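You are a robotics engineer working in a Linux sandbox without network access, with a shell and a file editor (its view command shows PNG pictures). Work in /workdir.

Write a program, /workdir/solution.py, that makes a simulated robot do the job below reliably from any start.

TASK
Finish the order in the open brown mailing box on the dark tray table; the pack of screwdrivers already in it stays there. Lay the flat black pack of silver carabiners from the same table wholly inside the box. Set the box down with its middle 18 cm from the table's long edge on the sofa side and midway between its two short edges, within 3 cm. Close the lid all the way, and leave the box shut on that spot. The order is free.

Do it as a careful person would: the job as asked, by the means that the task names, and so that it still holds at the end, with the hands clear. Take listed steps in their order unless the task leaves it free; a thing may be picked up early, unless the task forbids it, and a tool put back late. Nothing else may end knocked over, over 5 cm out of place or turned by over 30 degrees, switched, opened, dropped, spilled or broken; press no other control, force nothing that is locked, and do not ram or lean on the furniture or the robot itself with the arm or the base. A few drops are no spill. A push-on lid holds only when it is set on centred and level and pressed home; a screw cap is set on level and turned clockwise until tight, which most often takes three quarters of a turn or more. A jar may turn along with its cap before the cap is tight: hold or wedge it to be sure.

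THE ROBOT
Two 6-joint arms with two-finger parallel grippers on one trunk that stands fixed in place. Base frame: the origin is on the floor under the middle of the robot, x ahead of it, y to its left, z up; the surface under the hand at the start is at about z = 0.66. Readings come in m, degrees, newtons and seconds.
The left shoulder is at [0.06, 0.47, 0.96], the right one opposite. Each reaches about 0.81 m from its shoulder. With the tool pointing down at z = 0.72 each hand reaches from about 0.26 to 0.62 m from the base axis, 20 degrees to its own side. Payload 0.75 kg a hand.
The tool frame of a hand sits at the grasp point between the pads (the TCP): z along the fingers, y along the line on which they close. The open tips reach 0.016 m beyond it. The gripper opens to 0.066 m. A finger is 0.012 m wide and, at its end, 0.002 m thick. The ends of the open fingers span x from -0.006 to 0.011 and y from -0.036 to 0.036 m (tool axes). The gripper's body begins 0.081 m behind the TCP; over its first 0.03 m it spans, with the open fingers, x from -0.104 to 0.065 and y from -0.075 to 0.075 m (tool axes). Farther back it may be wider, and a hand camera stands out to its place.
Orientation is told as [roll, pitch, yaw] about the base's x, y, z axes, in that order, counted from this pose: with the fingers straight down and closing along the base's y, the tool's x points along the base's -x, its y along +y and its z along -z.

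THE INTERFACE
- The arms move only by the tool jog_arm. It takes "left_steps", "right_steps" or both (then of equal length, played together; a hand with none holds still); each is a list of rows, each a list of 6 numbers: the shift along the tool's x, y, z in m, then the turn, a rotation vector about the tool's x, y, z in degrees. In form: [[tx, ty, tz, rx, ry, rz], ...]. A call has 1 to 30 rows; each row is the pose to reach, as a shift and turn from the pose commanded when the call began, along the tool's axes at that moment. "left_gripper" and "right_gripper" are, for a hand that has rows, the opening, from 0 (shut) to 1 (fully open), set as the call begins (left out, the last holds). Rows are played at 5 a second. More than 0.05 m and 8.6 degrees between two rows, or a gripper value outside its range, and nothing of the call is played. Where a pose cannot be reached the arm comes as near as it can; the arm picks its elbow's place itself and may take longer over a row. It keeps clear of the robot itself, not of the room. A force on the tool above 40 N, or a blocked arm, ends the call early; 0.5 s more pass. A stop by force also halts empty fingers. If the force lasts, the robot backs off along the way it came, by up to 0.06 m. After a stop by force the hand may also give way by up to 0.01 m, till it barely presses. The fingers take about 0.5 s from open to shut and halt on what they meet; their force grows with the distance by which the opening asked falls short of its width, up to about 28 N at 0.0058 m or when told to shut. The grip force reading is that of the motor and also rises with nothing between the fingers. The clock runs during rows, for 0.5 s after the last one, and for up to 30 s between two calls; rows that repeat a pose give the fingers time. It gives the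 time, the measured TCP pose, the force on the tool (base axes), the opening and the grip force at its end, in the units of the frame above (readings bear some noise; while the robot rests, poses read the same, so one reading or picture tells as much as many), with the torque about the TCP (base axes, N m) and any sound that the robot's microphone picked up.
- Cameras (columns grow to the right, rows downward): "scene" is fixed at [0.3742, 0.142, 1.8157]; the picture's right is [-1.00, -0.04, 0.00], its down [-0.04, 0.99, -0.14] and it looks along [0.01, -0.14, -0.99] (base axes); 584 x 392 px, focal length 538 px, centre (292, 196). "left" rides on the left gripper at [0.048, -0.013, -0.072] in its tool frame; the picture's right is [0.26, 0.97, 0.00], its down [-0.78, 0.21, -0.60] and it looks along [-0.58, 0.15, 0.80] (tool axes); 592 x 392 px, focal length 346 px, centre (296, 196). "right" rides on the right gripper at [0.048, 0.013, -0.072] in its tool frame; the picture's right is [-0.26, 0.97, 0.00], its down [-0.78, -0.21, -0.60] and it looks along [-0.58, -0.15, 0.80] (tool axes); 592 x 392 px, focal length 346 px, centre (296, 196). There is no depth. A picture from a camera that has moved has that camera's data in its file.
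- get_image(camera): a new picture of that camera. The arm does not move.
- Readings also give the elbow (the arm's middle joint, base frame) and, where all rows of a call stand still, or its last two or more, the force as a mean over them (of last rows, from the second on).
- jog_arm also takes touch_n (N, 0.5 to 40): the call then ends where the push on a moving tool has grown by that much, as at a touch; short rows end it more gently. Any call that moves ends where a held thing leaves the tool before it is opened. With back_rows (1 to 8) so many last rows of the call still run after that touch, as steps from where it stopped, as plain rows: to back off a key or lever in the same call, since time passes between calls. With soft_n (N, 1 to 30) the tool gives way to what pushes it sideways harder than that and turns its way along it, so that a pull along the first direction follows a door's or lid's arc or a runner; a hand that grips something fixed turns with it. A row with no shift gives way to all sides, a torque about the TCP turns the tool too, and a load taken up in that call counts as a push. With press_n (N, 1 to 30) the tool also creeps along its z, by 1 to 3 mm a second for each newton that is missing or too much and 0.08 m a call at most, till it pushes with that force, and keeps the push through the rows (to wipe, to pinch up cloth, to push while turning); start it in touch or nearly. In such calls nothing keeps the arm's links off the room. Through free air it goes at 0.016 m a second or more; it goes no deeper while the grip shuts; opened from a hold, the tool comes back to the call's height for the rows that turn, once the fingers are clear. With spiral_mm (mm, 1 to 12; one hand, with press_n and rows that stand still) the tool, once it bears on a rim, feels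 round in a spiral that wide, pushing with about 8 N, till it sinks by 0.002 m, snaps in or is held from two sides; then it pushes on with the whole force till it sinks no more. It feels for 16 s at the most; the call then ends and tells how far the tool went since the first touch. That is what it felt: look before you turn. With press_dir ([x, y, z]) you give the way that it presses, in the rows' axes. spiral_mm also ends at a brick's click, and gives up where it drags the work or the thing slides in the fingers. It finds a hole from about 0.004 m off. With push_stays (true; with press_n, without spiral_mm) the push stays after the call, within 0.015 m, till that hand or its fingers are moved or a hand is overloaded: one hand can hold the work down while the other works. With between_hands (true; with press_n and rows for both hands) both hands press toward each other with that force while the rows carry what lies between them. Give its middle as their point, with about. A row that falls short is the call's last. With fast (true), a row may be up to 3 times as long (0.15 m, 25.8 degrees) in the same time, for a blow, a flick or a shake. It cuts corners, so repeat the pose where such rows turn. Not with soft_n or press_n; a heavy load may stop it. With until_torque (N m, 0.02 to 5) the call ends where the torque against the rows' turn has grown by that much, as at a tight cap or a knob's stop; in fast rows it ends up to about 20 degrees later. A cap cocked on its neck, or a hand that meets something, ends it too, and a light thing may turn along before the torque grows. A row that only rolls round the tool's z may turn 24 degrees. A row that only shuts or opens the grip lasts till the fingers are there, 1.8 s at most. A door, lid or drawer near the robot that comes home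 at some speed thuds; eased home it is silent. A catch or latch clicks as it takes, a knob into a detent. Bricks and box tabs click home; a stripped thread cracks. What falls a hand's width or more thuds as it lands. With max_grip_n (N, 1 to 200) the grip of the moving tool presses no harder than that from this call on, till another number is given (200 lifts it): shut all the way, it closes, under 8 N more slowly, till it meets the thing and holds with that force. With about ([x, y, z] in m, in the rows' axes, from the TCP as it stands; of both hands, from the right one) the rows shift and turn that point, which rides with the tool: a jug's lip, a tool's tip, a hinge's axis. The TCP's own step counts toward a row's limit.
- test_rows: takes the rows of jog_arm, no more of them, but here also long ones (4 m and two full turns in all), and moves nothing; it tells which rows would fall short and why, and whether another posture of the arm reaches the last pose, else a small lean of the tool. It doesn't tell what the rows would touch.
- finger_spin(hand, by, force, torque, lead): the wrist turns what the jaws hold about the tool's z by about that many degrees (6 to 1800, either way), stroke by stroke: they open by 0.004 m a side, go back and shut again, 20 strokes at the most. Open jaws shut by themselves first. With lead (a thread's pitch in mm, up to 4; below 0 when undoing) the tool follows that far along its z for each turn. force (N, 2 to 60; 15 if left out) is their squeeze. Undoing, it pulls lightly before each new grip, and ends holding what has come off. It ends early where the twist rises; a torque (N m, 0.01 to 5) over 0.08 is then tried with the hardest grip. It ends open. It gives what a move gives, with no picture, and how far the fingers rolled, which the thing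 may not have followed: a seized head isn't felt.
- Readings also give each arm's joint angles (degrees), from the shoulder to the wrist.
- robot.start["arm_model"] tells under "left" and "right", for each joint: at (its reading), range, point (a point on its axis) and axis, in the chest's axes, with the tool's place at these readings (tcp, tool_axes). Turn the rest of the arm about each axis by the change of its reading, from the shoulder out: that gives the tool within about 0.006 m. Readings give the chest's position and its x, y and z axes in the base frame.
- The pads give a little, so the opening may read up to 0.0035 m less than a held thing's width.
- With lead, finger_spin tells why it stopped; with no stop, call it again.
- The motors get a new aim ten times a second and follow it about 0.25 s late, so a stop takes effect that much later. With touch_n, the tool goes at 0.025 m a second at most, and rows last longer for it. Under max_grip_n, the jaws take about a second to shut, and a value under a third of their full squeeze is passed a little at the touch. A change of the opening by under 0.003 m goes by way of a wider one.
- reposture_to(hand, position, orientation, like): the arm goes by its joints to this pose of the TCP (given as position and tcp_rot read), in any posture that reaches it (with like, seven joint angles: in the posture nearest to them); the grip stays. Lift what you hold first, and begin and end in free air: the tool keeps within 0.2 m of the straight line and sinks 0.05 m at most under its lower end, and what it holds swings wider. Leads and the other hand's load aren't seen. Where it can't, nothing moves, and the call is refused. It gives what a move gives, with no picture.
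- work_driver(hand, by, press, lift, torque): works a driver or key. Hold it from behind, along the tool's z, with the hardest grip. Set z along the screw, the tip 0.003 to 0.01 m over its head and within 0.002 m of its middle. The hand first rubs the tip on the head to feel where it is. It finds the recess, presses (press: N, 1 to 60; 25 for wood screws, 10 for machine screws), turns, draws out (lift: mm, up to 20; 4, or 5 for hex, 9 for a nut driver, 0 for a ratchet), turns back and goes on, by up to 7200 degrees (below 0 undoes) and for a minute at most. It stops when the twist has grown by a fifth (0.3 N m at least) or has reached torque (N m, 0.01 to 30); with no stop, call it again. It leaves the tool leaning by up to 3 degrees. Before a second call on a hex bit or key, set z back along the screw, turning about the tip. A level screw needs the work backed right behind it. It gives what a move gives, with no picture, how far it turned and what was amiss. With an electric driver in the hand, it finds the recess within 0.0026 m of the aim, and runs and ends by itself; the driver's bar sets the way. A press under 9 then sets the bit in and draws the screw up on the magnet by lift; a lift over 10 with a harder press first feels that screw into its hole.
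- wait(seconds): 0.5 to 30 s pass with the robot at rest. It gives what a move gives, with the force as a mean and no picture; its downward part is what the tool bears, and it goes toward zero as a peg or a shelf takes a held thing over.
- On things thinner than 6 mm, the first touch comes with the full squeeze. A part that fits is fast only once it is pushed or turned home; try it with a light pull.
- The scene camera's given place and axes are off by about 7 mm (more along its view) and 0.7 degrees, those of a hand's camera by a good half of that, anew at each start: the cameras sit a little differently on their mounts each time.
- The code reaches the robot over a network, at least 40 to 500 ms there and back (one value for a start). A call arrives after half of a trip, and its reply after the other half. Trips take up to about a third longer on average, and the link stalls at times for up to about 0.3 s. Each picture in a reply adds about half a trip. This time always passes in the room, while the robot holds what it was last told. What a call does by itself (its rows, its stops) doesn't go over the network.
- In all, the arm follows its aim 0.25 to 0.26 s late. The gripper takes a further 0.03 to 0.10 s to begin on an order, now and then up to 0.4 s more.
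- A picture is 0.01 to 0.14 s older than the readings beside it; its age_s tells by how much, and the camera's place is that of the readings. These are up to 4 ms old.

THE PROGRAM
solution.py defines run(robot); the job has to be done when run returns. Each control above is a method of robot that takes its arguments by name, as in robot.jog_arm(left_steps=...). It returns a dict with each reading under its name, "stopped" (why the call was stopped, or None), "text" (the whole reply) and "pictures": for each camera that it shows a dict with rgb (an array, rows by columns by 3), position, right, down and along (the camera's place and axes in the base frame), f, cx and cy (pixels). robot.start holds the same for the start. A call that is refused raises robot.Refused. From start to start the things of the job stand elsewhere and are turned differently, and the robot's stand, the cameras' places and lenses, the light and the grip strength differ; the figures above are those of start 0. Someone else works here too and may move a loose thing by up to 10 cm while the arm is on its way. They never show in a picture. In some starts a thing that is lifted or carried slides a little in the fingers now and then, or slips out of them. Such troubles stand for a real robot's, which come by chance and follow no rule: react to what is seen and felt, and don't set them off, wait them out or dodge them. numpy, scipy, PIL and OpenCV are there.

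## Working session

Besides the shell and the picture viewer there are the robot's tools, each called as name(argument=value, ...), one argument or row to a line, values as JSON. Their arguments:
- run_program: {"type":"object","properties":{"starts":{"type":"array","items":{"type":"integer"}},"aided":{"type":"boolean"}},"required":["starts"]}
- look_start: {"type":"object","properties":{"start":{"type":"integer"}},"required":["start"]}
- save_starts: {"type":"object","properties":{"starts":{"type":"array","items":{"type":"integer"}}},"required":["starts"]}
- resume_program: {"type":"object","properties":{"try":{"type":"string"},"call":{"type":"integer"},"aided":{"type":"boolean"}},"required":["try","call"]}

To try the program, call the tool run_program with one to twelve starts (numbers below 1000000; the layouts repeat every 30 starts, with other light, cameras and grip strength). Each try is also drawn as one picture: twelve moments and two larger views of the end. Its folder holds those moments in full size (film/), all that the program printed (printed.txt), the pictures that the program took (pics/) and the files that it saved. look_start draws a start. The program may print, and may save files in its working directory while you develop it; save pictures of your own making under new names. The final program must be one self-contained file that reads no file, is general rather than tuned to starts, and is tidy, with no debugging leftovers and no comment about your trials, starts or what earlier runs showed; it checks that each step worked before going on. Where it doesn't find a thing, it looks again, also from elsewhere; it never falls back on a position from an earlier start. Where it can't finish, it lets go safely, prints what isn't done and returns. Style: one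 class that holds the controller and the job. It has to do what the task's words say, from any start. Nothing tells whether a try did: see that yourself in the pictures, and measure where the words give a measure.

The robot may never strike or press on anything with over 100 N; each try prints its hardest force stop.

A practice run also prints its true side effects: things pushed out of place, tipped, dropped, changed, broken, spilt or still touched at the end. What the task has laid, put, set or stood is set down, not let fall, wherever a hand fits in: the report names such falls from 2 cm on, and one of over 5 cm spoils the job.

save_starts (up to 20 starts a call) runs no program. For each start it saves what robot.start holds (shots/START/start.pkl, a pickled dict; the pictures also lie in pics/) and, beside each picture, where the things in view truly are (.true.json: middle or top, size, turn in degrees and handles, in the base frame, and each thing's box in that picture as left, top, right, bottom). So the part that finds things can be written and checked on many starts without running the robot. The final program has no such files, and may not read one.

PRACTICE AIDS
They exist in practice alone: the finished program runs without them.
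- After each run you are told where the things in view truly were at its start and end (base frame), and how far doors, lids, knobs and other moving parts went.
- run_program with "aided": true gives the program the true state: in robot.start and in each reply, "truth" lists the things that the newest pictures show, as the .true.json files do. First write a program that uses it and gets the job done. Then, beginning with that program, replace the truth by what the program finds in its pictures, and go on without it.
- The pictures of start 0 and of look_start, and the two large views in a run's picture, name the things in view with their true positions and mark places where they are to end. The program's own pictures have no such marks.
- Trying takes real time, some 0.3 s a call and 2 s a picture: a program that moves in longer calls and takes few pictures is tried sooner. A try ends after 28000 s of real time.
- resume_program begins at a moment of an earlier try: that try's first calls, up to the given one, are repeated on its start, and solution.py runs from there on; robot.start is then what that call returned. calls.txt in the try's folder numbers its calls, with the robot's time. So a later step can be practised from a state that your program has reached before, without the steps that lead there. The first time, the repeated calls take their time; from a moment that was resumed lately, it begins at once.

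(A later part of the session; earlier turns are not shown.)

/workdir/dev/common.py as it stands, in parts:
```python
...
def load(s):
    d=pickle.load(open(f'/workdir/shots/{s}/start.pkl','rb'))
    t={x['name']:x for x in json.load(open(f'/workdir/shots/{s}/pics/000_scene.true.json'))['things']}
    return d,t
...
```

```bash
cd /workdir/dev; cat src/c_motion.py src/d_plan.py src/spy.py; cat z1.py; cat mk.sh j1.py s.py f.sh sub.py final.py
```

```text
Unfinished = RuntimeError


class Packer:
    """Drives the arms and does the job. Poses are 4 x 4 matrices in the base frame."""

    def __init__(self, robot):
        self.robot = robot
        self.state = robot.start
        chest = np.array(self.state['chest position'])
        self.shoulder = {h: chest + self.state['arm_model'][h]['point'][1] for h in HANDS}
        self.command = {h: self.tool(h) for h in HANDS}
        self.lag = {h: JOINT_LAG.copy() for h in HANDS}
        self.mount = {camera: np.zeros(3) for camera in (*HANDS, 'scene')}
        self.table = self.box = self.pack = None
        self.lid_open = True
        self.offset = {h: np.zeros(3) for h in HANDS}  # Where a hand sees the pack, less where the scene camera does.
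        self.slack = {}  # By how much each kind of push on the box falls short.
        self.missed = []  # Hands and holds that have not brought the pack along.
        self.alarms = []  # Where the last glimpse that gave an alarm showed the box.

    def tool(self, hand):
        pose = shift(*self.state[hand + '_position'])
        pose[:3, :3] = Rot.from_euler('xyz', self.state[hand + '_tcp_rot'], degrees=True).as_matrix()
        return pose @ DOWN

    def joints(self, hand, tools):
        """Joint angles (n, 6) for a stack of tool poses."""
        wrist = place(tools) - WRIST * tools[:, :3, 2] - self.shoulder[hand]
        span = norm(wrist, axis=1)
        bend = np.arccos(np.clip((span**2 - UPPER_ARM**2 - FOREARM**2) / (2 * UPPER_ARM * FOREARM), -1, 0.99))
        heading = np.arctan2(wrist[:, 1], wrist[:, 0])
        pitch = -np.arcsin(wrist[:, 2] / span) - np.arctan2(FOREARM * np.sin(bend), UPPER_ARM + FOREARM * np.cos(bend))
        forearm = Rot.from_euler('ZY', np.c_[heading, pitch + bend])
        rest = forearm.inv() * Rot.from_matrix(tools[:, :3, :3]) * FLANGE.inv()
        return np.c_[heading, pitch, bend, rest.as_euler('XYX')]

    def tools(self, hand, joints):
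        """Tool poses for a stack of joint angles."""
        upper = Rot.from_euler('ZY', joints[:, :2])
        forearm = upper * Rot.from_euler('Y', joints[:, 2:3])
        gripper = forearm * Rot.from_euler('XYX', joints[:, 3:]) * FLANGE
        poses = np.tile(np.eye(4), (len(joints), 1, 1))
        poses[:, :3, :3] = gripper.as_matrix()
        poses[:, :3, 3] = (self.shoulder[hand] + upper.apply([UPPER_ARM, 0, 0])
                           + forearm.apply([FOREARM, 0, 0]) + gripper.apply([0, 0, WRIST]))
        return poses

    def swing(self, hand, poses, step=0.03, angle=7.0):
        """Poses through the given ones, without the first, with the joints turning evenly between them."""
        joints, out = self.joints(hand, np.array(poses)), []
        for a, b in zip(joints, joints[1:]):
            count = 1
            while True:
                part = self.tools(hand, np.linspace(a, b, count + 1))
                excess = (np.array([apart(p, q) for p, q in zip(part, part[1:])]) / [step, angle]).max()
                if excess <= 1:
                    break
                count = int(count * excess) + 1
            out += list(part[1:])
        return np.array(out)

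    def play(self, hand, commands, **options):
        """Send poses as rows. False if the robot stopped or fell short."""
        for first in range(0, len(commands), 30):
            part = np.array(commands[first:first + 30])
            steps = inv(self.command[hand]) @ part
            rows = np.c_[place(steps), Rot.from_matrix(steps[:, :3, :3]).as_rotvec(degrees=True)]
            self.state = self.robot.jog_arm(**{hand + '_steps': rows.tolist()}, **options)
            if self.state['stopped'] or 'out of reach' in self.state['text']:
                self.command[hand] = self.tool(hand)
                return False
            self.command[hand] = part[-1]
        return True

    def follow(self, hand, path, free=True, **options):
        """Lead the tool along a path, each joint commanded ahead by its lag. Free moves update the lag."""
        poses = np.array([self.tool(hand), *path])
        joints = self.joints(hand, poses)
        load = np.ones_like(joints)
        load[:, 1] = 0.2 + norm((place(poses) - self.shoulder[hand])[:, :2], axis=1) / 0.7
        lag = joints[0] - self.joints(hand, self.command[hand][None])[0]
        aims = []
        for before, after, scale in zip(joints, joints[1:], load[1:]):
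            turning = np.minimum(abs(after - before) / np.radians(0.06), 1)
            lag = lag + turning * (np.where(after > before, *self.lag[hand][::-1]) * scale - lag)
            aims.append(after - lag)
        commands = self.swing(hand, [self.command[hand], *self.tools(hand, np.array(aims + aims[-1:]))], 0.048, 8.3)
        if not self.play(hand, commands, **options):
            return False
        if free:
            reached = self.joints(hand, self.tool(hand)[None])[0]
            way = np.sign(joints[-1] - joints[-2])
            for j in np.flatnonzero((turning == 1) & (way * (reached - joints[max(0, len(joints) - 4)]) > -0.001)):
                self.lag[hand][int(way[j] > 0), j] = np.clip((reached[j] - aims[-1][j]) / load[-1, j], -0.03, 0.06)
        return True

    def take_up(self, hand):
        """Bring a hand to its rest by an absolute move, so that its commanded pose is known from then on."""
        self.state = self.robot.reposture_to(hand=hand, position=place(REST[hand]).tolist(), orientation=[0, 0, 0],
                                             like=self.state[hand + '_joint angles'])
        self.command[hand] = self.tool(hand) if self.state['stopped'] else REST[hand]

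    def grip(self, hand, opening):
        self.play(hand, [self.command[hand]] * 3, **{hand + '_gripper': opening / FULL_OPENING})
        return self.state[hand + '_opening']

    def bear_down(self, hand, force):
        self.play(hand, [self.command[hand]] * 15, press_n=force, press_dir=(-self.command[hand][2, :3]).tolist())
        self.command[hand] = self.tool(hand)

    def settle(self, hand, goal, tolerance=0.0015, step=0.012):
        for _ in range(3):
            if not self.follow(hand, line([self.tool(hand), goal], step, 4)):
                return False
            if apart(self.tool(hand), goal)[0] < tolerance:
                break
        return True

    def arm_balls(self, hand):
        """The arm and its gripper where they are now, as balls in the base frame."""
        balls = hand_balls(self.state[hand + '_opening'])
        balls[:, :3] = apply(self.tool(hand), balls[:, :3])
        elbow = self.state[hand + '_elbow']
        links = np.vstack([np.linspace(self.shoulder[hand], elbow, 10), np.linspace(elbow, balls[-1, :3], 10)])
        return np.vstack([balls, np.c_[links, np.full(len(links), 0.04)]])

    def look(self, camera):
        """A new picture, with the pixels marked that show the robot itself."""
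        return self.annotate(camera, self.robot.get_image(camera=camera)['pictures'][camera])

    def annotate(self, camera, picture):
        picture = {key: np.array(value) for key, value in picture.items()}
        hidden = np.zeros(picture['rgb'].shape[:2], np.uint8)
        if camera == 'scene':
            picture['position'] = picture['position'] + self.mount[camera]
            (x1, y1, _), (x2, y2, z) = PLATFORM
            shapes = [np.array([(x1, y1, z), (x1, y2, z), (x2 + 0.005, y2, z), (x2 + 0.005, y1, z)])]
            balls = np.vstack([self.arm_balls(hand) for hand in HANDS])
            sizes = (balls[:, 3] + 0.018) * picture['f'] / ((balls[:, :3] - picture['position']) @ picture['along'])
            for (column, row), size in zip(project(picture, balls[:, :3]), sizes):
                cv2.circle(hidden, (int(column), int(row)), int(size), 1, -1)
        else:
            tool = self.tool(camera)
            picture['position'] = picture['position'] + tool[:3, :3] @ self.mount[camera]
            finger = np.array([(-3, -3, 18), (11, -3, 18), (11, 5, 18), (-3, 5, 18),
                               (-16, -1, -55), (22, -1, -55), (24, 26, -55), (-16, 26, -55)]) / 1000
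            finger[:, 1] += self.state[camera + '_opening'] / 2
            shapes = [apply(tool, finger * [1, side, 1]) for side in (1, -1)]
        for shape in shapes:
            cv2.fillConvexPoly(hidden, cv2.convexHull(project(picture, shape).astype(np.int32)), 1)
        return dict(picture, camera=camera, hidden=hidden > 0)

    def calibrate(self, hand):
        """Find from the outlines of the open fingers how far the hand's camera sits off its given place."""
        outlines = FINGER_OUTLINES if hand == 'right' else FINGER_OUTLINES[:, ::-1] * [1, -1, 1]
        tool, picture = self.tool(hand), dict(self.look(hand), hidden=False)
        image = np.maximum(colourfulness(picture), colourfulness(self.robot.start['pictures'][hand]))

        def marks(eye, gap):
            return np.hstack([edge_pairs(outline, eye, gap, 0.001) for outline in outlines])

        guesses = [shift(*picture['along'] * depth) @ tool for depth in np.linspace(-0.014, 0.014, 5)]
        pose, score, _ = ranked(fit(picture, image, marks, guess, (0.003, 0.003, 0.003, 0, 0, 0), (0.002, 0.0006))
                                for guess in guesses)[0]
        if score > 0.4:
            self.mount[hand] = self.mount[hand] - place(inv(tool) @ pose)
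        self.note('mount', self.mount[hand], score)

    def obstacles(self, box):
        """Blocks (pose, half sizes) that the hands keep clear of. The lid's takes in the space under its flap."""
        (x, y), z = BOX_HALF, BOX_HEIGHT / 2
        blocks = [(shift(*PLATFORM.mean(0)), np.ptp(PLATFORM, axis=0) / 2 + 0.01)]
        if not self.lid_open:
            return blocks + [(box @ shift(z=z), (x, y, z + WALL))]
        lid = (LID_FLAP / 2 + WALL, y, LID_LENGTH / 2 + WALL)
        return blocks + [(box @ shift(x + LID_FLAP / 2, 0, BOX_HEIGHT + LID_LENGTH / 2), lid),
                         *[(box @ shift(side * (x - WALL / 2), 0, z), (0, y, z)) for side in (1, -1)],
                         *[(box @ shift(0, side * (y - WALL / 2), z), (x, WALL, z)) for side in (1, -1)]]

    def risk(self, hand, tools, box=None, opening=FULL_OPENING, spare=0.0):
        """For each tool pose: near 0 with room to spare, 1 close to a joint limit or a thing, more beyond."""
        joints = np.degrees(self.joints(hand, tools.reshape(-1, 4, 4)))
        room = 0.0015 * np.minimum(joints - JOINT_LIMITS[0], JOINT_LIMITS[1] - joints).min(1)
        total = tightness(room).reshape(tools.shape[:-2])
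        balls = hand_balls(opening)
        for pose, half in self.obstacles(self.box if box is None else box):
            beyond = abs(apply(inv(pose) @ tools, balls[:, :3])) - half
            distance = norm(np.maximum(beyond, 0), axis=-1) + np.minimum(beyond.max(-1), 0)
            total = total + tightness((distance - balls[:, 3]).min(-1) - spare)
        return total

    def travel(self, hand, goal):
        """Go to a pose by the safest of some ways through free air."""
        start, opening = self.tool(hand), self.state[hand + '_opening']
        paths = [self.swing(hand, [start, shift(z=rise) @ start, shift(z=drop) @ goal, goal])
                 for rise, drop in product((0, 0.05, 0.1, 0.18), repeat=2)]
        path = min(paths, key=lambda p: (self.risk(hand, p, opening=opening, spare=0.015) + 0.02).sum())
        return self.follow(hand, path)

    def pick_risk(self, hand, pack):
        return self.risk(hand, np.array([pack @ edge_hold(hand, z=z, lean=68) for z in (0, 0.06, 0.12)])).max()

    def plan_pick(self):
        """The hand that is to take the pack, and the place at the table's edge from which it takes it."""
        plans = []
        for hand, (x, y, angle) in product(HANDS, EDGE_SPOTS):
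            spot = self.table @ shift(x, SIDE[hand] * y) @ turn(z=90 + SIDE[hand] * (angle - 90))
            distance, swing = apart(self.pack, spot)
            plans.append((self.pick_risk(hand, spot) + distance + (swing + 1.5 * abs(angle)) / 100, hand, spot))
        return min(plans, key=lambda plan: plan[0])[1:]

    def route(self, goal):
        """Poses along which the pack slides to a goal, clear of the box. It makes a wide turn first."""
        stops = [self.pack, goal]
        if apart(*stops)[1] > 35:
            x, y, _ = place(inv(self.table) @ self.pack)
            stops.insert(1, shift(*place(self.table @ shift(x, np.clip(y, -0.15, 0.15)))) @ turn(z=yaw(goal)))
        poses = line(stops, 0.01, 3)
        poses[:, :3, 3] -= np.maximum(overlap(self.box, poses), 0)[:, None] * self.box[:3, 0]
        return line([self.pack, *poses], 0.014, 4)

    def route_off_rim(self):
        """Poses that take a pack which rests on the box's rim into the box, or else onto the table before it."""
        now = inv(self.box) @ self.pack
        x, y, _ = place(now)
        inside = abs(x) < BOX_HALF[0] and abs(y) < BOX_HALF[1]
        middle = (0, np.clip(y, -0.04, 0.04), 0.04) if inside else (-0.195, np.clip(y, -0.2, 0.2), 0.003)
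        goal = self.box @ shift(*middle) @ turn(z=180 * round(yaw(now) / 180))
        over = shift(z=self.pack[2, 3] + 0.02 - goal[2, 3]) @ goal
        return line([self.pack, shift(z=0.02) @ self.pack, over, goal], 0.008, 4)

    def plan_drag(self, route):
        """Hand, hold and blister width that take the pack farthest along a route, and the part they cover."""
        plans = []
        for (x, y, width), hand, heading, lean in product(HOOKS, HANDS, (-90, 90), (0, 10, 20, 30)):
            hold = shift(x, y) @ fingertips(heading, lean)
            risks = self.risk(hand, np.array([shift(z=0.03) @ self.pack, self.pack, *route]) @ hold, opening=0.045)
            count = np.cumprod(risks[2:] < max(2, risks[1])).sum()
            tipping = tightness(on_table(place(inv(self.table) @ self.pack @ shift(x, y))) - 0.015)
            doubt = sum((hand == other) + (width == size) for other, size in self.missed) + 7 * (width == 0)
            cost = (risks[:count + 2].max() + tipping + doubt + (lean / 40) ** 2 + 8 * abs(x)
                    + (count < len(route)) + len(route) / (count + 0.01))
            plans.append((cost, hand, hold, width, route[:count if width else min(count, 8)]))
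        cost, *plan = min(plans, key=lambda plan: plan[0])
        self.note('drag', cost, plan[0], plan[1], len(plan[3]), len(route))
        if not len(plan[3]) or cost > 4 * MAX_RISK:
            raise Unfinished('the carabiner pack is out of reach')
        return plan

    def plan_laying(self, hand):
        """The cost of laying the pack in with a hand, and how far the box should first be slid along x and y."""
        held = entry_poses(hand, self.box, ENTRY[::3]) @ edge_hold(hand)
        empty = let_down_paths(hand, self.box)
        now, plans = place(inv(self.table) @ self.box), []
        for move in product((0.02, 0, -0.02, -0.03, -0.04, -0.06), np.arange(-8, 9) * 0.02):
            if any(move) and ((abs(now[:2] + move) > np.maximum(abs(now[:2]), BOX_RANGE)).any()
                              or overlap(self.box @ shift(*move), self.pack) > 0.005):
                continue
            steps = [self.box @ shift(*move) @ shift(y=error) @ inv(self.box) for error in (-0.02, 0.02)]
            cost = max(self.risk(hand, step @ held, step @ self.box, 0).max()
                       + self.risk(hand, step @ empty, step @ self.box).max(1).min() for step in steps)
            plans.append((cost + 0.5 * np.count_nonzero(move) + 3 * norm(move), move))
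        return min(plans)

    def meeting(self, giver, taker):
        """A pose above the table at which both hands can hold the pack."""
        poses = np.array([shift(*place(self.table @ shift(x, y, 0.2))) @ turn(z=90 - 90 * SIDE[giver] + angle)
                          for x, y, angle in product((-0.14, -0.11, -0.08), np.linspace(-0.2, 0.2, 11), (-15, 0, 15))])
        holds = [(giver, edge_hold(giver)), *[(taker, turn(z=180) @ edge_hold(taker, y)) for y in (EDGE_Y, 0.145)]]
        costs = sum(self.risk(hand, poses @ hold, spare=0.01) for hand, hold in holds)
        return poses[(costs - 5 * on_table(place(inv(self.table) @ poses))).argmin()]

    def plan_shove(self, axis, distance):
        """Cost, hand and start pose from which the open fingertips can push a wall of the box along an axis."""
        frame = shift(*place(self.box)) @ turn(z=yaw(self.table) + 90 * axis + 180 * (distance < 0))
        move = shift(*frame[:3, 0] * abs(distance))
        walls = [(-BOX_HALF[axis], 0.04)]
        if self.lid_open and (axis == 1 or distance < 0):
            walls.append((BOX_HALF[axis] - WALL, 0.025))
        plans = []
        for (wall, depth), hand, heading, lean in product(walls, HANDS, (0, 180), (0, 10, 20, 30)):
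            overhang = depth * np.tan(np.radians(lean)) * (heading == 180)
            start = frame @ shift(wall - RUN_UP - 0.008 - overhang, 0, BOX_HEIGHT - depth) @ fingertips(heading, lean)
            poses = np.array([start, shift(z=depth + 0.03) @ start])
            cost = sum(self.risk(hand, step @ poses, step @ self.box, spare=0.005).sum() for step in (np.eye(4), move))
            plans.append((cost + (lean / 50) ** 2, hand, start))
        return min(plans, key=lambda plan: plan[0])

    def plan_lid(self):
        """Hand and path on which the shut fingertips reach behind the open lid and tip it over."""
        plans = []
        for hand, offset, lean, twist, roll in product(HANDS, (0, 0.07, 0.13), (0, 25, 45, 65), (0, 15, 30), (0, 180)):
            side = SIDE[hand]
            path = np.array([lid_pose(self.box, angle) @ shift(0.035 - LID_LENGTH, side * offset, gap) @ turn(y=-angle)
                             @ fingertips(side * (twist - 90), lean, roll) for angle, gap in (TIPPING[0], *TIPPING)])
            path[0] = path[0] @ shift(z=-0.08)
            cost = self.risk(hand, path[:2], opening=0, spare=0.012).sum()
            plans.append((cost + (twist / 40) ** 2 + (lean / 120) ** 2, hand, path))
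        self.note('lid', *min(plans, key=lambda plan: plan[0])[:2])
        return min(plans, key=lambda plan: plan[0])[1:]

    def closing_spot(self):
        """The box's spot, or one beside it if the lid would strike the platform there."""
        spots = [self.table @ SPOT @ shift(x, y) for x in np.arange(0, 0.125, 0.02)
                 for y in sorted(np.linspace(-0.14, 0.14, 15), key=abs)]
        return max(spots, key=lambda spot: min(apply(spot, corners(BOX_HALF))[:, 0].min() - PLATFORM[1, 0], 0.035))


import pickle,time,traceback
np.set_printoptions(precision=4,suppress=True,linewidth=200)
class Spy:
    """development wrapper: logs calls, pictures and truth"""
    def __init__(s,r):
        s.r=r;s.start=r.start;s.Refused=r.Refused;s.log=[];s.pics=[];s.truth={};s.last=r.start;s.n=0;s.tag='';s.upd(r.start)
    def upd(s,r):
        for t in (r.get('truth') or []):
            if isinstance(t,dict): s.truth[t['name']]=t
    def jog_arm(s,**k):
        r=s.r.jog_arm(**k);s.n+=1;s.upd(r);s.last=r
        extra=[l for l in r['text'].split('\n') if l and not l.startswith(('left_','right_','chest','t:')) and 'joints allow' not in l and 'stops so far' not in l]
        if extra:print('  TEXT',s.n,extra)
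        return r
    def reposture_to(s,**k):
        s.n+=1;r=s.r.reposture_to(**k);s.last=r;h=k['hand'];print('  repost',r['t'],r['stopped'],r[h+'_position'],r[h+'_tcp_rot']);return r
    def wait(s,**k):
        s.n+=1;r=s.r.wait(**k);s.last=r;return r
    def get_image(s,camera):
        r=s.r.get_image(camera=camera);s.n+=1;s.upd(r)
        s.pics.append(dict(n=s.n,cam=camera,tag=s.tag,truth=dict(s.truth),seen=[t['name'] for t in r.get('truth') or []],state={k:v for k,v in s.last.items() if k.startswith(('left','right'))}))
        return r
    def pose(s,name):
        t=s.truth[name]
        if name=='mailing box':return shift(*t['centre'][:2],.66)@turn(z=t['yaw']+90)
        if name=='tray table':return shift(*t['top'])@turn(z=t['yaw']+90)
        return shift(*t['centre'][:2],t['centre'][2]-.007)@turn(z=t['yaw'])
    def tp(s,tag='',keys=('carab','mailing')):
        if not s.truth:return
        B=s.pose('mailing box');P=inv(B)@s.pose('carabiner pack');t=s.truth['carabiner pack']
        print('TRUE',s.n,tag,'pack in box',(place(P)*1000).round(),'y%.0f'%yaw(P),'t',t['tilt'],((np.array(t['foot_top_z'])-.66)*1000).round(),'box',place(B)[:2],'%.0f'%yaw(B),'lid',s.truth['mailing box lid']['now'])
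class Dev(Packer):
    def follow(s,hand,path,*a,**k):
        t0=s.tool(hand);c0=s.command[hand];r=super().follow(hand,path,*a,**k);t=s.tool(hand);L=s.state
        s.robot.log.append((hand,s.joints(hand,np.array([t0,c0,t,s.command[hand]])),s.joints(hand,np.array(path)),r,a,k))
        print(f"  #{s.robot.n} t{L['t']:.0f} {hand} to",place(path[-1]).round(3),'err mm',((place(t)-place(path[-1]))*1000).round(1),'%.1f deg'%apart(t,path[-1])[1],'F',L[hand+'_wrist_force'],'op',L[hand+'_opening'],'' if r else 'STOP')
        return r
    def note(s,tag,*a):
        r=s.robot
        def f(x):
            if isinstance(x,np.ndarray) and x.shape==(4,4): return '[%.3f %.3f %.3f y%.0f t%.0f]'%(*place(x),yaw(x),tilt(x))
            if isinstance(x,(float,np.floating)): return '%.3f'%x
            return str(x)
        e=''
        name={'box':'mailing box','pack':'carabiner pack','sight':'carabiner pack'}.get(tag)
        if name in r.truth:
            L=shift(*place(inv(a[0])@s.tool(a[-1]))) if tag=='sight' and a[-1]!='scene' else np.eye(4);t=r.pose(name)
            e='ERR %s yaw %.1f'%((place(a[0]@L-t@L)*1000).round(0),yaw(inv(t)@a[0]))
        if r.pics and name:r.pics[-1].setdefault('fits',[]).append((tag,a))
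        print('*',r.n,tag,*map(f,a),e)
    def look(s,c):
        p=super().look(c);s.robot.pics[-1].update(mount=dict(s.mount),box=s.box,pack=s.pack,table=s.table);return p
    def fill_box(s):
        super().fill_box();s.robot.tp('packed')
    def peek(s,h,tag):
        if not s.robot.truth:return
        s.robot.tag=tag
        s.look('scene')
        if tag in('above',):s.look(h)
        s.robot.tp(tag,('carab','mailing'));s.robot.tag=''
def run(robot):
    spy=Spy(robot)
    try:experiment(spy)
    except Exception:print(traceback.format_exc())
    finally:
        pickle.dump((spy.log,spy.pics),open('log.pkl','wb'));print('\n'*3000)
from off import *
from multiprocessing import Pool
cv2.setNumThreads(1)
def job(d):
    for m,b,p in runpics(d,only=[7]):
        t,bx=find_table_and_box(p)
        f2=fit(p,cardboard(p),box_marks,bx[0],(.005,.005,.015,0,0,1),(.004,.002,.002))
        L=m['layout'];p['rgb']=p['rgb'].copy()
        return m['start'],t,bx,f2,p,tpose(L,'mailing box')
R=Pool(2).map(job,sorted(glob.glob('/workdir/runs/03[1356]_*')+glob.glob('/workdir/runs/025_start[14]1')),1)
pickle.dump(R,open('z1.pkl','wb'))
for r in sorted(R,key=lambda r:r[0]%30):print(r[0]%30,*[round((x[0][2,3]-.66)*1000) for x in r[1:4]],end=' | ')
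#!/bin/sh
cd /workdir/dev; cat src/[a-r]_*.py src/spy.py $1 > ../solution.py
def experiment(r): Dev(r).run()
import sys,glob,re
# s.py RUN [starts] : one short story per try
for d in sorted(glob.glob(f'/workdir/runs/{sys.argv[1]}_start*'),key=lambda d:int(d.split('start')[-1])):
    s=d.split('start')[-1]
    if sys.argv[2:] and s not in sys.argv[2:]:continue
    o=[];lo={}
    for l in open(d+'/printed.txt'):
        w=l.replace('[',' ').replace(']',' ').split()
        if not w:continue
        if w[0]=='*':
            t=w[2]
            if t=='drag':o.append(f'drag{w[1]}:{w[4][0]}{float(w[3]):.0f}')
            elif t=='offset':o.append('o%.0f'%(1000*sum(float(x)**2 for x in w[3:6])**.5))
            elif t=='shove':o.append(f'{"XY"[int(w[5])]}{w[4][0]}{float(w[6])*1000:+.0f}')
            elif t=='lay':o.append(f'lay{w[1]}:{w[4][0]}')
            elif t=='aim':o.append('a')
            elif t=='lid':o.append('lid')
            elif t=='press':o.append('p%.0f'%(1000*float(w[3])))
            elif t in('box','pack','sight'):lo[t]=min(lo.get(t,1),float(w[8]))
        elif w[0]=='TEXT':
            o.append('!%s%s'%(w[1],'reach' if 'out of reach' in l else 'LEFT' if 'left the tool' in l else 'touch' if 'as was asked' in l else 'FORCE' if 'its limit' in l else '' if 'heard' in l else l[10:90])+''.join(re.findall('heard:([a-z, ]*)',l)))
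        elif w[0]=='TRUE':
            if w[2] in('packed','dropped'):o.append(w[2][:2]+'(%s)'%' '.join(w[6:14]))
        elif not(w[0][0]=='#' or w[0]=='repost'):o.append('<<'+l.strip()[:55 if w[0]=='Stopped:' else 150]+'>>')
    print(s,*o,'|',*['%s%.2f'%(k[0],v) for k,v in lo.items()])
f () 
{ 
    grep -v '^$' $1/printed.txt | grep -v repost | awk -v a=$2 -v b=$3 '{n=$1; if(n=="*"||n=="TEXT"||n=="TRUE")n=$2; sub("#","",n); if(n+0>=a&&n+0<=b)print}' | cut -c1-135
}
def sub(p,a,b):
    p='/workdir/dev/src/'+{'a':'a_head','b':'b_vision','c':'c_motion','d':'d_plan','e':'e_job','s':'spy'}[p]+'.py'
    s=open(p).read();assert s.count(a)==1,(p,a,s.count(a));open(p,'w').write(s.replace(a,b))
import glob,ast,re,collections
s=''.join(open(f).read() for f in sorted(glob.glob('/workdir/dev/src/[a-e]_*.py')))
s=''.join(l for l in s.splitlines(True) if not any(k in l for k in('self.note(','self.peek(','self.robot.tp(')))
s=s.rstrip()+'\n\n\ndef run(robot):\n    Packer(robot).run()\n'
open('/workdir/solution.py','w').write(s)
t=ast.parse(s);W=collections.Counter(re.findall(r'\w+',s))
for n in ast.walk(t):
    if isinstance(n,ast.FunctionDef):
        if W[n.name]<2 and n.name!='__init__':print('unused def',n.name)
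        st={x.id for x in ast.walk(n) if isinstance(x,ast.Name) and isinstance(x.ctx,ast.Store)}|{a.arg for a in n.args.args}
        ld={x.id for x in ast.walk(n) if isinstance(x,ast.Name) and isinstance(x.ctx,ast.Load)}
        if st-ld-{'_'}:print('unused in',n.name,st-ld-{'_'})
    if isinstance(n,ast.Name) and isinstance(n.ctx,ast.Store) and W[n.id]<2:print('unused',n.id)
for i,l in enumerate(s.split('\n')):
    if len(l)>120:print(i+1,len(l),l)
print(s.count('\n'),'lines')
```

```bash
cd /workdir/dev; sed -n 195,330p src/b_vision.py | tail -n 62; ls ../runs | tail -15; cat ../runs/036_*1031*/printed.txt | cut -c1-170 | grep -v "^ *go\|follow" | head -120
```

```text
    for _, pose in sorted(matches, key=lambda match: -match[0]):
        if len(poses) < 3 and not any(near(pose, other, 0.02, 13) for other in poses):
            poses.append(pose)
    return ranked(fit(picture, image, marks, pose, spread, np.array([2.2, 1.1, 0.5]) * cell) for pose in poses)


def ranked(fits):
    return sorted(fits, key=lambda item: -item[1] * item[2])


def hide(picture, points):
    """The picture with the convex shape of some points left out."""
    hull = cv2.convexHull(project(picture, points).astype(np.int32))
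    return dict(picture, hidden=cv2.fillConvexPoly(picture['hidden'].astype(np.uint8), hull, 1) > 0)


def lid_pose(box, angle):
    """Frame in the middle of the hinge; the lid reaches along its -x and has its outside toward +z."""
    return box @ shift(BOX_HALF[0], 0, BOX_HEIGHT) @ turn(y=angle)


def find_table_and_box(picture):
    """Fits of the table and of the open box on it."""
    light, pairs = lightness(picture), []
    for box in find(picture, (brownness(picture) + light) / 2, wall_marks, shift(0.45, 0, TABLE_Z), 0.55,
                    range(-66, 67, 3), 0.005, (0.008, 0.008, 0.004, 0, 0, 2)):
        body = [apply(box[0], corners(np.add(BOX_HALF, 0.008), z)) for z in (0, BOX_HEIGHT)]
        lid_edge = apply(lid_pose(box[0], LID_OPEN) @ shift(-LID_LENGTH), corners((0.01, BOX_HALF[1] + 0.008), 0.01))
        table = find(hide(picture, np.vstack([*body, lid_edge])), light, table_marks, box[0], 0.22, range(-45, 46, 3),
                     0.005, (0.008, 0.008, 0.008, 0, 0, 2))[0]
        pairs.append((table, box))
    return max(pairs, key=lambda pair: pair[0][1] + pair[1][1])


def onto_table(picture, pose):
    """The shift along the line of sight that brings a pose to the table's height."""
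    view = place(pose) - picture['position']
    return view * (TABLE_Z - pose[2, 3]) / view[2]


def platform_shift(picture):
    """How far ahead of its true place a picture shows the platform's edge."""
    platform, score, _ = fit(picture, brownness(picture), platform_marks, np.eye(4), (0.015, 0, 0, 0, 0, 1),
                             (0.015, 0.006, 0.002))
    return platform[0, 3] + 0.005 if score > 0.15 and abs(platform[0, 3]) < 0.045 else 0.0


def registered(picture, table):
    """The picture with its camera turned so that it shows the table in a known pose."""
    eye = picture['position']
    for seen, score, _ in find(picture, lightness(picture), table_marks, table, 0.08, range(-9, 10, 3), 0.005,
                               (0.008, 0.008, 0.008, 2.5, 2.5, 2)):
        step = Rot.align_vectors(*(unit(apply(pose, TABLE_OUTLINE) - eye) for pose in (table, seen)))[0]
        if score > 0.3 and np.degrees(step.magnitude()) < 9:
            return dict(picture, **{axis: step.apply(picture[axis]) for axis in ('right', 'down', 'along')})
    return picture


def cover(picture, box):
    """How brown the box looks from above."""
    points = np.array(list(product(np.linspace(-0.07, 0.07, 15), np.linspace(-0.15, 0.15, 31), [BOX_HEIGHT])))
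    return np.nanmedian(sample(brownness(picture), project(picture, apply(box, points))[None]))
035_start1010
035_start1011
035_start132
036_start1012
036_start1013
036_start1014
036_start1015
036_start1016
036_start1017
036_start1018
036_start1019
036_start1020
036_start1021
036_start1022
036_start1031
  #1 t2 right to [ 0.24 -0.5   1.1 ] err mm [-1.5 -0.2  2.4] 0.5 deg F [9.9, -0.3, 6.1] op 0.0659 
  repost 3.2 None [0.2385, -0.4996, 1.1005] [0.1, 0.0, 0.1]
* 3 mount [-0.0012 -0.0003  0.0048] 0.905 
  #4 t7 left to [0.24 0.5  1.1 ] err mm [-1.8  1.9 -0.1] 0.5 deg F [8.3, 0.2, 7.4] op 0.0659 
  repost 8.1 None [0.2387, 0.5, 1.0997] [-0.1, -0.1, -0.2]
* 6 mount [-0.0017  0.0038  0.0059] 0.929 
* 7 table [0.237 0.304 0.699 y45 t0] 0.584 0.862 
* 8 box [0.312 0.387 0.660 y44 t0] 0.489 0.920 
* 9 pack [0.242 0.167 0.616 y-133 t3] 0.682 1.000 
* 9 step right [-0.125 -0.226 0.000 y147 t0] [-0.092 -0.133 0.000 y-178 t0] 0.073 
* 9 drag 1.567 left [-0.046 0.007 0.016 y-90 t180] 22 22 
  #11 t29 left to [0.261 0.214 0.776] err mm [-1.8 -0.1 -0.9] 0.3 deg F [1.7, -2.9, 6.0] op 0.051 
* 12 sight [0.277 0.173 0.656 y-130 t4] 0.620 0.561 left 
  #13 t37 left to [0.315 0.203 0.706] err mm [-0.4  0.7 -0.7] 0.3 deg F [-6.1, 5.0, 5.3] op 0.051 
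* 14 sight [0.279 0.169 0.660 y-129 t4] 0.653 0.273 left 
  #15 t40 left to [0.315 0.2   0.692] err mm [ 1.7  0.3 -0.3] 0.1 deg F [-4.7, 7.4, 8.1] op 0.051 
* 15 offset [ 0.024   0.013  -0.0009] 
  #16 t42 left to [0.317 0.2   0.732] err mm [-3.3  1.8 -6.2] 0.9 deg F [7.9, -7.4, -10.6] op 0.051 
  #17 t48 left to [0.24 0.5  1.1 ] err mm [-1.1 -0.5 -0.7] 0.2 deg F [10.9, -0.4, 5.0] op 0.051 
  repost 48.4 None [0.2387, 0.4999, 1.0994] [0.2, -0.1, 0.1]
* 19 box [0.312 0.387 0.660 y44 t0] 0.485 0.920 
* 20 pack [0.242 0.167 0.617 y-133 t3] 0.680 1.000 
* 20 step right [-0.125 -0.226 0.000 y147 t0] [-0.092 -0.133 0.000 y-177 t0] 0.073 
* 20 drag 3.568 left [-0.046 0.007 0.016 y-90 t180] 22 22 
  #22 t63 left to [0.261 0.214 0.776] err mm [-2.5  0.   1.2] 0.3 deg F [1.9, -1.7, 5.9] op 0.051 
* 23 sight [0.277 0.174 0.657 y-130 t4] 0.633 0.558 left 
  #24 t71 left to [0.315 0.203 0.706] err mm [-1.9  1.4 -3.4] 0.8 deg F [-8.7, 7.6, 6.1] op 0.051 
  #25 t72 left to [0.315 0.203 0.706] err mm [ 1.1 -0.8  1.2] 0.2 deg F [2.9, -2.6, -8.8] op 0.051 
* 26 sight [0.279 0.169 0.661 y-129 t4] 0.659 0.276 left 
  #27 t75 left to [0.315 0.2   0.692] err mm [-3.   0.1  1.7] 0.3 deg F [-5.8, 6.6, 7.2] op 0.051 
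  #28 t76 left to [0.315 0.2   0.692] err mm [ 0.3 -1.8 -1.2] 0.3 deg F [-7.9, 7.9, 6.0] op 0.051 
  #29 t77 left to [0.315 0.2   0.692] err mm [ 0.2 -1.7  0.8] 0.2 deg F [5.1, -6.4, -11.0] op 0.051 
* 29 offset [ 0.0238  0.0128 -0.0005] 
  #30 t79 left to [0.314 0.2   0.679] err mm [-0.5  0.5  1.6] 0.4 deg F [-6.2, 6.5, 11.7] op 0.051 
  TEXT 31 ['stopped in row 1 (left hand): the force on the tool passed its limit at 40 N (the readings are from after the stop); the commanded pose is now the measured on
  #32 t86 left to [0.369 0.067 0.68 ] err mm [ 3.5 -2.8  7.4] 1.0 deg F [-13.2, 14.9, 7.1] op 0.0358 
  #34 t89 left to [0.373 0.064 0.728] err mm [ 2.9 -2.6  8.4] 1.3 deg F [9.0, -11.3, -8.9] op 0.0508 
  #35 t96 left to [0.24 0.5  1.1 ] err mm [1.5 3.4 2.2] 0.8 deg F [9.1, 0.2, 5.1] op 0.0508 
  repost 96.6 None [0.2403, 0.5008, 1.0992] [-0.3, 0.5, 0.0]
* 37 box [0.312 0.387 0.660 y44 t0] 0.485 0.920 
* 38 pack [0.288 0.056 0.623 y-162 t4] 0.686 1.000 
* 38 step right [-0.125 -0.226 0.000 y147 t0] [-0.137 -0.240 0.000 y154 t0] -0.046 
* 38 lay 6.607 left (0.02, np.float64(-0.12)) 
* 38 shove 1.497 left 1 -0.120 
  #40 t110 left to [0.404 0.294 0.799] err mm [ 2.6 -0.2  0.4] 0.4 deg F [2.3, -1.3, 5.9] op 0.0658 
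* 41 box [0.303 0.396 0.660 y44 t0] 0.562 0.581 
  #42 t115 left to [0.404 0.294 0.739] err mm [-1.7 -0.1  0.4] 0.4 deg F [-7.7, 3.5, 6.4] op 0.0658 
  #43 t120 left to [0.509 0.187 0.739] err mm [-1.8  2.5 -0.3] 1.0 deg F [-15.4, 10.4, 6.2] op 0.0658 
  #44 t123 left to [0.499 0.198 0.799] err mm [-2.4  3.1 -8.6] 1.3 deg F [-0.7, -0.5, -8.6] op 0.0658 
  #45 t129 left to [0.24 0.5  1.1 ] err mm [-1.9  0.7  0.4] 0.7 deg F [9.5, 1.4, 5.7] op 0.0658 
  repost 129.7 None [0.2388, 0.5, 1.099] [-0.1, 0.1, 0.0]
* 47 box [0.399 0.299 0.660 y44 t0] 0.571 1.000 
* 48 box [0.399 0.299 0.660 y44 t0] 0.569 1.000 
* 49 pack [0.288 0.056 0.622 y-162 t4] 0.682 1.000 
* 49 step right [-0.125 -0.226 0.000 y147 t0] [-0.137 -0.240 0.000 y154 t0] -0.046 
* 49 lay 5.551 left (0.02, np.float64(0.0)) 
* 49 shove 0.005 left 0 0.020 
  #51 t143 left to [0.308 0.21  0.784] err mm [0.2 0.6 0.9] 0.4 deg F [2.4, -1.2, 6.2] op 0.0658 
* 52 box [0.398 0.299 0.660 y45 t0] 0.471 0.644 
  #53 t148 left to [0.308 0.21  0.724] err mm [-3.4  0.8 -1.6] 0.6 deg F [-6.5, 6.4, 7.6] op 0.0658 
  #54 t150 left to [0.344 0.244 0.724] err mm [-0.3 -1.9  0.2] 0.7 deg F [-10.5, 5.8, 6.0] op 0.0659 
  #55 t153 left to [0.335 0.234 0.784] err mm [ 0.9 -0.8  0.7] 0.3 deg F [0.0, 1.4, -10.2] op 0.0658 
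  #56 t158 left to [0.24 0.5  1.1 ] err mm [-0.3 -2.6  0.1] 1.4 deg F [3.3, -0.6, -8.3] op 0.0658 
  repost 158.8 None [0.2391, 0.4997, 1.0997] [0.0, -0.5, -0.3]
* 58 box [0.400 0.300 0.660 y44 t0] 0.578 1.000 
* 59 box [0.400 0.300 0.660 y44 t0] 0.578 1.000 
* 60 pack [0.288 0.056 0.622 y-162 t4] 0.682 1.000 
* 60 step right [-0.125 -0.226 0.000 y147 t0] [-0.137 -0.240 0.000 y154 t0] -0.046 
* 60 lay 5.095 left (0.02, np.float64(0.0)) 
* 60 shove 0.005 left 0 0.020 
  #62 t173 left to [0.323 0.223 0.784] err mm [ 1.1 -1.9 -0.1] 0.2 deg F [1.1, -1.1, 6.3] op 0.0658 
* 63 box [0.390 0.309 0.660 y44 t0] 0.417 0.578 
  #64 t178 left to [0.323 0.223 0.724] err mm [ 1.2 -1.9  2.5] 1.1 deg F [-6.4, 6.2, 6.8] op 0.0658 
  #65 t180 left to [0.359 0.258 0.724] err mm [-0.2 -1.3 -0.5] 1.2 deg F [-9.7, 4.7, 5.4] op 0.0659 
  #66 t182 left to [0.35  0.248 0.784] err mm [ 0.3 -1.5  1. ] 0.4 deg F [-0.8, 0.7, -9.2] op 0.0658 
  #67 t187 left to [0.24 0.5  1.1 ] err mm [-0.5  0.1 -0.2] 0.8 deg F [2.4, -1.0, -7.6] op 0.0658 
  repost 187.9 None [0.2396, 0.5001, 1.0999] [0.0, -0.3, -0.3]
* 69 box [0.416 0.309 0.660 y41 t0] 0.539 1.000 
* 70 box [0.416 0.309 0.660 y41 t0] 0.542 1.000 
* 71 pack [0.288 0.056 0.622 y-162 t4] 0.683 1.000 
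* 71 step right [-0.125 -0.226 0.000 y147 t0] [-0.137 -0.240 0.000 y154 t0] -0.046 
* 71 lay 2.958 left (0, np.float64(0.0)) 
  #73 t203 right to [ 0.328 -0.089  0.77 ] err mm [ 1.2  0.5 -3.3] 0.3 deg F [-7.5, -7.9, 7.8] op 0.0659 
* 74 sight [0.332 0.059 0.666 y-161 t2] 0.567 0.796 right 
* 75 box [0.416 0.309 0.660 y40 t0] 0.543 1.000 
* 75 offset [0.0351 0.0082 0.0028] 
  #76 t212 right to [ 0.341 -0.024  0.672] err mm [ 0.  -0.8  1.8] 0.4 deg F [-6.9, -7.6, 10.3] op 0.0659 
  #77 t214 right to [ 0.34  -0.021  0.698] err mm [-4.7 -3.4 -7.5] 1.1 deg F [6.8, 3.8, -14.8] op 0.0659 
  #78 t216 right to [ 0.339 -0.018  0.728] err mm [-3.7  0.2 -2.8] 0.9 deg F [7.1, 7.0, -13.7] op 0.0022 
  #79 t219 right to [ 0.37  -0.018  0.866] err mm [-3.1 -1.9 -9. ] 1.3 deg F [-1.2, -1.4, -10.1] op 0.0015 
  #80 t221 right to [0.291 0.035 0.86 ] err mm [-1.  -2.6 -7.4] 1.3 deg F [3.2, 3.9, 3.6] op 0.0015 
  #82 t226 left to [0.294 0.272 0.97 ] err mm [-1.  -0.  -1.3] 0.4 deg F [-0.5, 0.6, 6.1] op 0.0658 
* 83 sight [0.305 0.116 0.858 y179 t7] 0.541 0.664 left 
  #84 t232 left to [0.287 0.2   0.858] err mm [ 3.8 -0.4  0.3] 0.9 deg F [-4.0, 2.8, -11.8] op 0.0658 
  #87 t238 right to [ 0.272 -0.047  0.854] err mm [1.6 1.  6.8] 1.4 deg F [3.7, 7.3, -13.1] op 0.0659 
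  #89 t247 right to [ 0.24 -0.5   1.1 ] err mm [-0.4  1.5  1.6] 0.8 deg F [1.9, -1.3, -8.2] op 0.0659 
  #90 t249 left to [0.374 0.332 0.894] err mm [-5.1 -0.4 -4.8] 1.3 deg F [8.6, -1.5, -16.5] op 0.013 
* 91 sight [0.399 0.287 0.841 y-155 t44] 0.584 0.828 scene 
* 91 aim [-0.024 0.035 0.000 y2 t0] [0.023 -0.031 0.000 y-3 t0] 
  #92 t256 left to [0.412 0.325 0.894] err mm [-2.9 -1.  -1.8] 0.7 deg F [-10.8, 0.5, 3.5] op 0.013 
* 93 sight [0.437 0.275 0.846 y-156 t43] 0.576 0.835 scene 
* 93 aim [-0.006 -0.000 0.000 y-1 t0] [0.025 -0.029 0.000 y-2 t0] 
  #94 t262 left to [0.426 0.308 0.801] err mm [ 0.7  1.1 -1.9] 0.5 deg F [-7.3, 3.3, 6.8] op 0.013 
  #95 t264 left to [0.429 0.304 0.765] err mm [ 2.4 -0.2  3.8] 0.6 deg F [-7.7, 1.1, 12.5] op 0.013 
  #97 t270 left to [0.402 0.348 0.731] err mm [-3.4  3.1 -2.8] 0.8 deg F [9.3, -0.9, -12.9] op 0.0657 
  #98 t273 left to [0.395 0.355 0.821] err mm [-2.1  2.9 -1.8] 0.7 deg F [11.7, -3.4, -8.5] op 0.0655 
  #99 t277 left to [0.24 0.5  1.1 ] err mm [-2.7  2.2  1.5] 0.6 deg F [3.4, -1.9, -6.6] op 0.0655 
  repost 278.2 None [0.2384, 0.5011, 1.1009] [0.2, 0.0, -0.3]
* 101 box [0.409 0.318 0.660 y40 t0] 0.508 1.000 
* 102 pack [0.428 0.284 0.676 y-140 t2] 0.629 1.000 
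* 102 error [-0.0097 -0.0119] 
* 103 box [0.408 0.318 0.660 y40 t0] 0.512 1.000 
* 103 lid 0.552 left 
  #105 t293 left to [0.449 0.519 0.989] err mm [1.1 0.9 2. ] 1.0 deg F [0.8, 0.0, 6.2] op 0.0 
* 106 box [0.409 0.318 0.660 y40 t0] 0.514 1.000 
  #107 t296 left to [0.449 0.519 0.909] err mm [-1.1  0.8  1.3] 0.4 deg F [0.5, 0.0, 5.5] op 0.0 
  #108 t302 left to [0.333 0.421 0.894] err mm [ 0.4  0.4 -0.5] 0.4 deg F [13.8, -1.2, -0.5] op 0.0 
  #109 t303 left to [0.333 0.421 0.954] err mm [-1.8 -0.2 -1.9] 0.2 deg F [2.5, -1.3, -9.0] op 0.0 
  #110 t306 left to [0.24 0.5  1.1 ] err mm [-1.5  0.   0.4] 0.6 deg F [2.9, 0.1, -8.0] op 0.0 
  repost 307.2 None [0.2387, 0.4999, 1.1002] [0.2, -0.1, 0.3]
```

```bash
cd /workdir/dev; cat off.py; cat > z2.py <<'E'
from off import *
R=pickle.load(open('z1.pkl','rb'))
print(len(R))
import json
def true_table(start):
    L=json.load(open(glob.glob(f'/workdir/shots/{start%30}/pics/*scene*.true.json')[0]))
    return L
print(R[0][0],R[0][5])
print(true_table(11))
E
python3 z2.py | cut -c1-1500
```

```text
import glob,types,time,sys
from common import load,loadpic,Image,pickle,json
for f in sorted(glob.glob('/workdir/dev/src/[a-r]_*.py')):
    globals().setdefault('_s',[]).append(open(f).read())
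exec(''.join(_s))
np.set_printoptions(precision=3,suppress=True,linewidth=200)
def draw(pic,items,sc=1):
    im=pic['rgb'].copy();im[pic['hidden']]=im[pic['hidden']]//2+np.array([0,0,60],np.uint8)
    im=cv2.resize(im,None,fx=sc,fy=sc,interpolation=cv2.INTER_CUBIC)
    for marks,T in items:
        for u in project(pic,apply(T,marks(apply(inv(T),pic['position'])[0],0)[0])): 
            x,y=((u+.5)*sc-.5).round().astype(int)
            if 0<=x<im.shape[1] and 0<=y<im.shape[0]: im[y,x]=(0,255,0)
    return im
def sheet(T,cols,out='/tmp/m.png',sc=1):
    h,w=max(t.shape[0] for t in T),max(t.shape[1] for t in T);W=np.zeros((h*((len(T)+cols-1)//cols),w*cols,3),np.uint8)
    for i,t in enumerate(T):W[i//cols*h:i//cols*h+t.shape[0],i%cols*w:i%cols*w+t.shape[1]]=t
    Image.fromarray(cv2.resize(W,None,fx=sc,fy=sc,interpolation=cv2.INTER_AREA)).save(out)
def tpose(t,name):
    t=t[name]
    if name=='mailing box':return shift(*t['centre'][:2],.66)@turn(z=t['yaw']+90)
    if name=='tray table':return shift(*t['top'])@turn(z=t['yaw']+90)
    return shift(*t['centre'][:2],t['centre'][2]-.007)@turn(z=t['yaw'])
def diff(a,b): return np.r_[(place(a)-place(b))*1000,(yaw(a)-yaw(b)+180)%360-180].round(1)
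_d0=load(0)[0]
def runpics(run,cal=False,only=None):
    """yields (meta, packer, picture) for every picture of a run"""
    _,P=pickle.load(open(run+'/log.pkl','rb'));F=[f for f in sorted(glob.glob(run+'/pics/*.png')) if '/000_' not in f]
    s=int(run.split('start')[-1]);b=Packer(types.SimpleNamespace(start=_d0))
    if cal and 'mount' not in P[-1]:
        for h in HANDS:
            c=loadpic(run+f'/pics/000_{h}.png');c={k:c[k] for k in('position','right','down','along','f','cx','cy','rgb')}
            c0=_d0['pictures'][h];c.update({k:np.array(c0[k]) for k in('position','right','down','along')})
            b.mount[h],sc=b.calibrate(h,c)
    for m,f in zip(P,F):
        if only is not None and not (only(m) if callable(only) else m["n"] in only):continue
        b.state=m['state'];m['file']=f;m['layout']=load(s%30)[1];m['start']=s
        if 'mount' in m:b.mount=m['mount']
        c=loadpic(f);c={k:c[k] for k in('position','right','down','along','f','cx','cy','rgb')}
        yield m,b,b.annotate(m['cam'],c)
50
11 [[ 0.707 -0.707  0.     0.325]
 [ 0.707  0.707  0.     0.407]
 [ 0.     0.     1.     0.66 ]
 [ 0.     0.     0.     1.   ]]
{'time_s': 0.0, 'things': [{'name': 'carabiner pack', 'centre': [0.276, 0.165, 0.667], 'size': [0.162, 0.219, 0.014], 'yaw': -132.0, 'tilt': 0, 'foot_top_z': [0.66, 0.673], 'box': [228, 171, 300, 266]}, {'name': 'mailing box', 'centre': [0.325, 0.407, 0.704], 'size': [0.345, 0.185, 0.088], 'yaw': -45.0, 'tilt': 0, 'foot_top_z': [0.66, 0.748], 'box': [309, 81, 394, 233]}, {'name': 'tray table', 'top': [0.252, 0.323, 0.66], 'size': [0.54, 0.36], 'yaw': -45.0}, {'name': 'mailing box lid', 'centre': [0.403, 0.485, 0.855], 'handles': [[0.398, 0.48, 0.937]], 'moves': 'turns', 'axis': [-0.71, 0.71, 0.0], 'pivot': [0.391, 0.473, 0.749], 'now':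 100.0, 'shut_open': [0.0, 100.0], 'box': [389, 46, 430, 229]}, {'name': 'tape measure card', 'centre': [0.548, -0.689, 0.806], 'size': [0.098, 0.194, 0.013], 'yaw': -45.0, 'tilt': 0, 'foot_top_z': [0.8, 0.813]}, {'name': 'tape measure', 'centre': [0.514, -0.722, 0.822], 'size': [0.081, 0.074, 0.04], 'yaw': -45.0, 'tilt': 0, 'foot_top_z': [0.802, 0.842]}, {'name': 'tape measure', 'centre': [0.656, -0.581, 0.822], 'size': [0.081, 0.074, 0.04], 'yaw': -45.0, 'tilt': 0, 'foot_top_z': [0.802, 0.842]}, {'name': 'tape measure card', 'centre': [0.689, -0.548, 0.806], 'size': [0.098, 0.194, 0.013], 'yaw': -45.0, 'tilt': 0, 'foot_top_z': [0.8, 0.813]}]}
```

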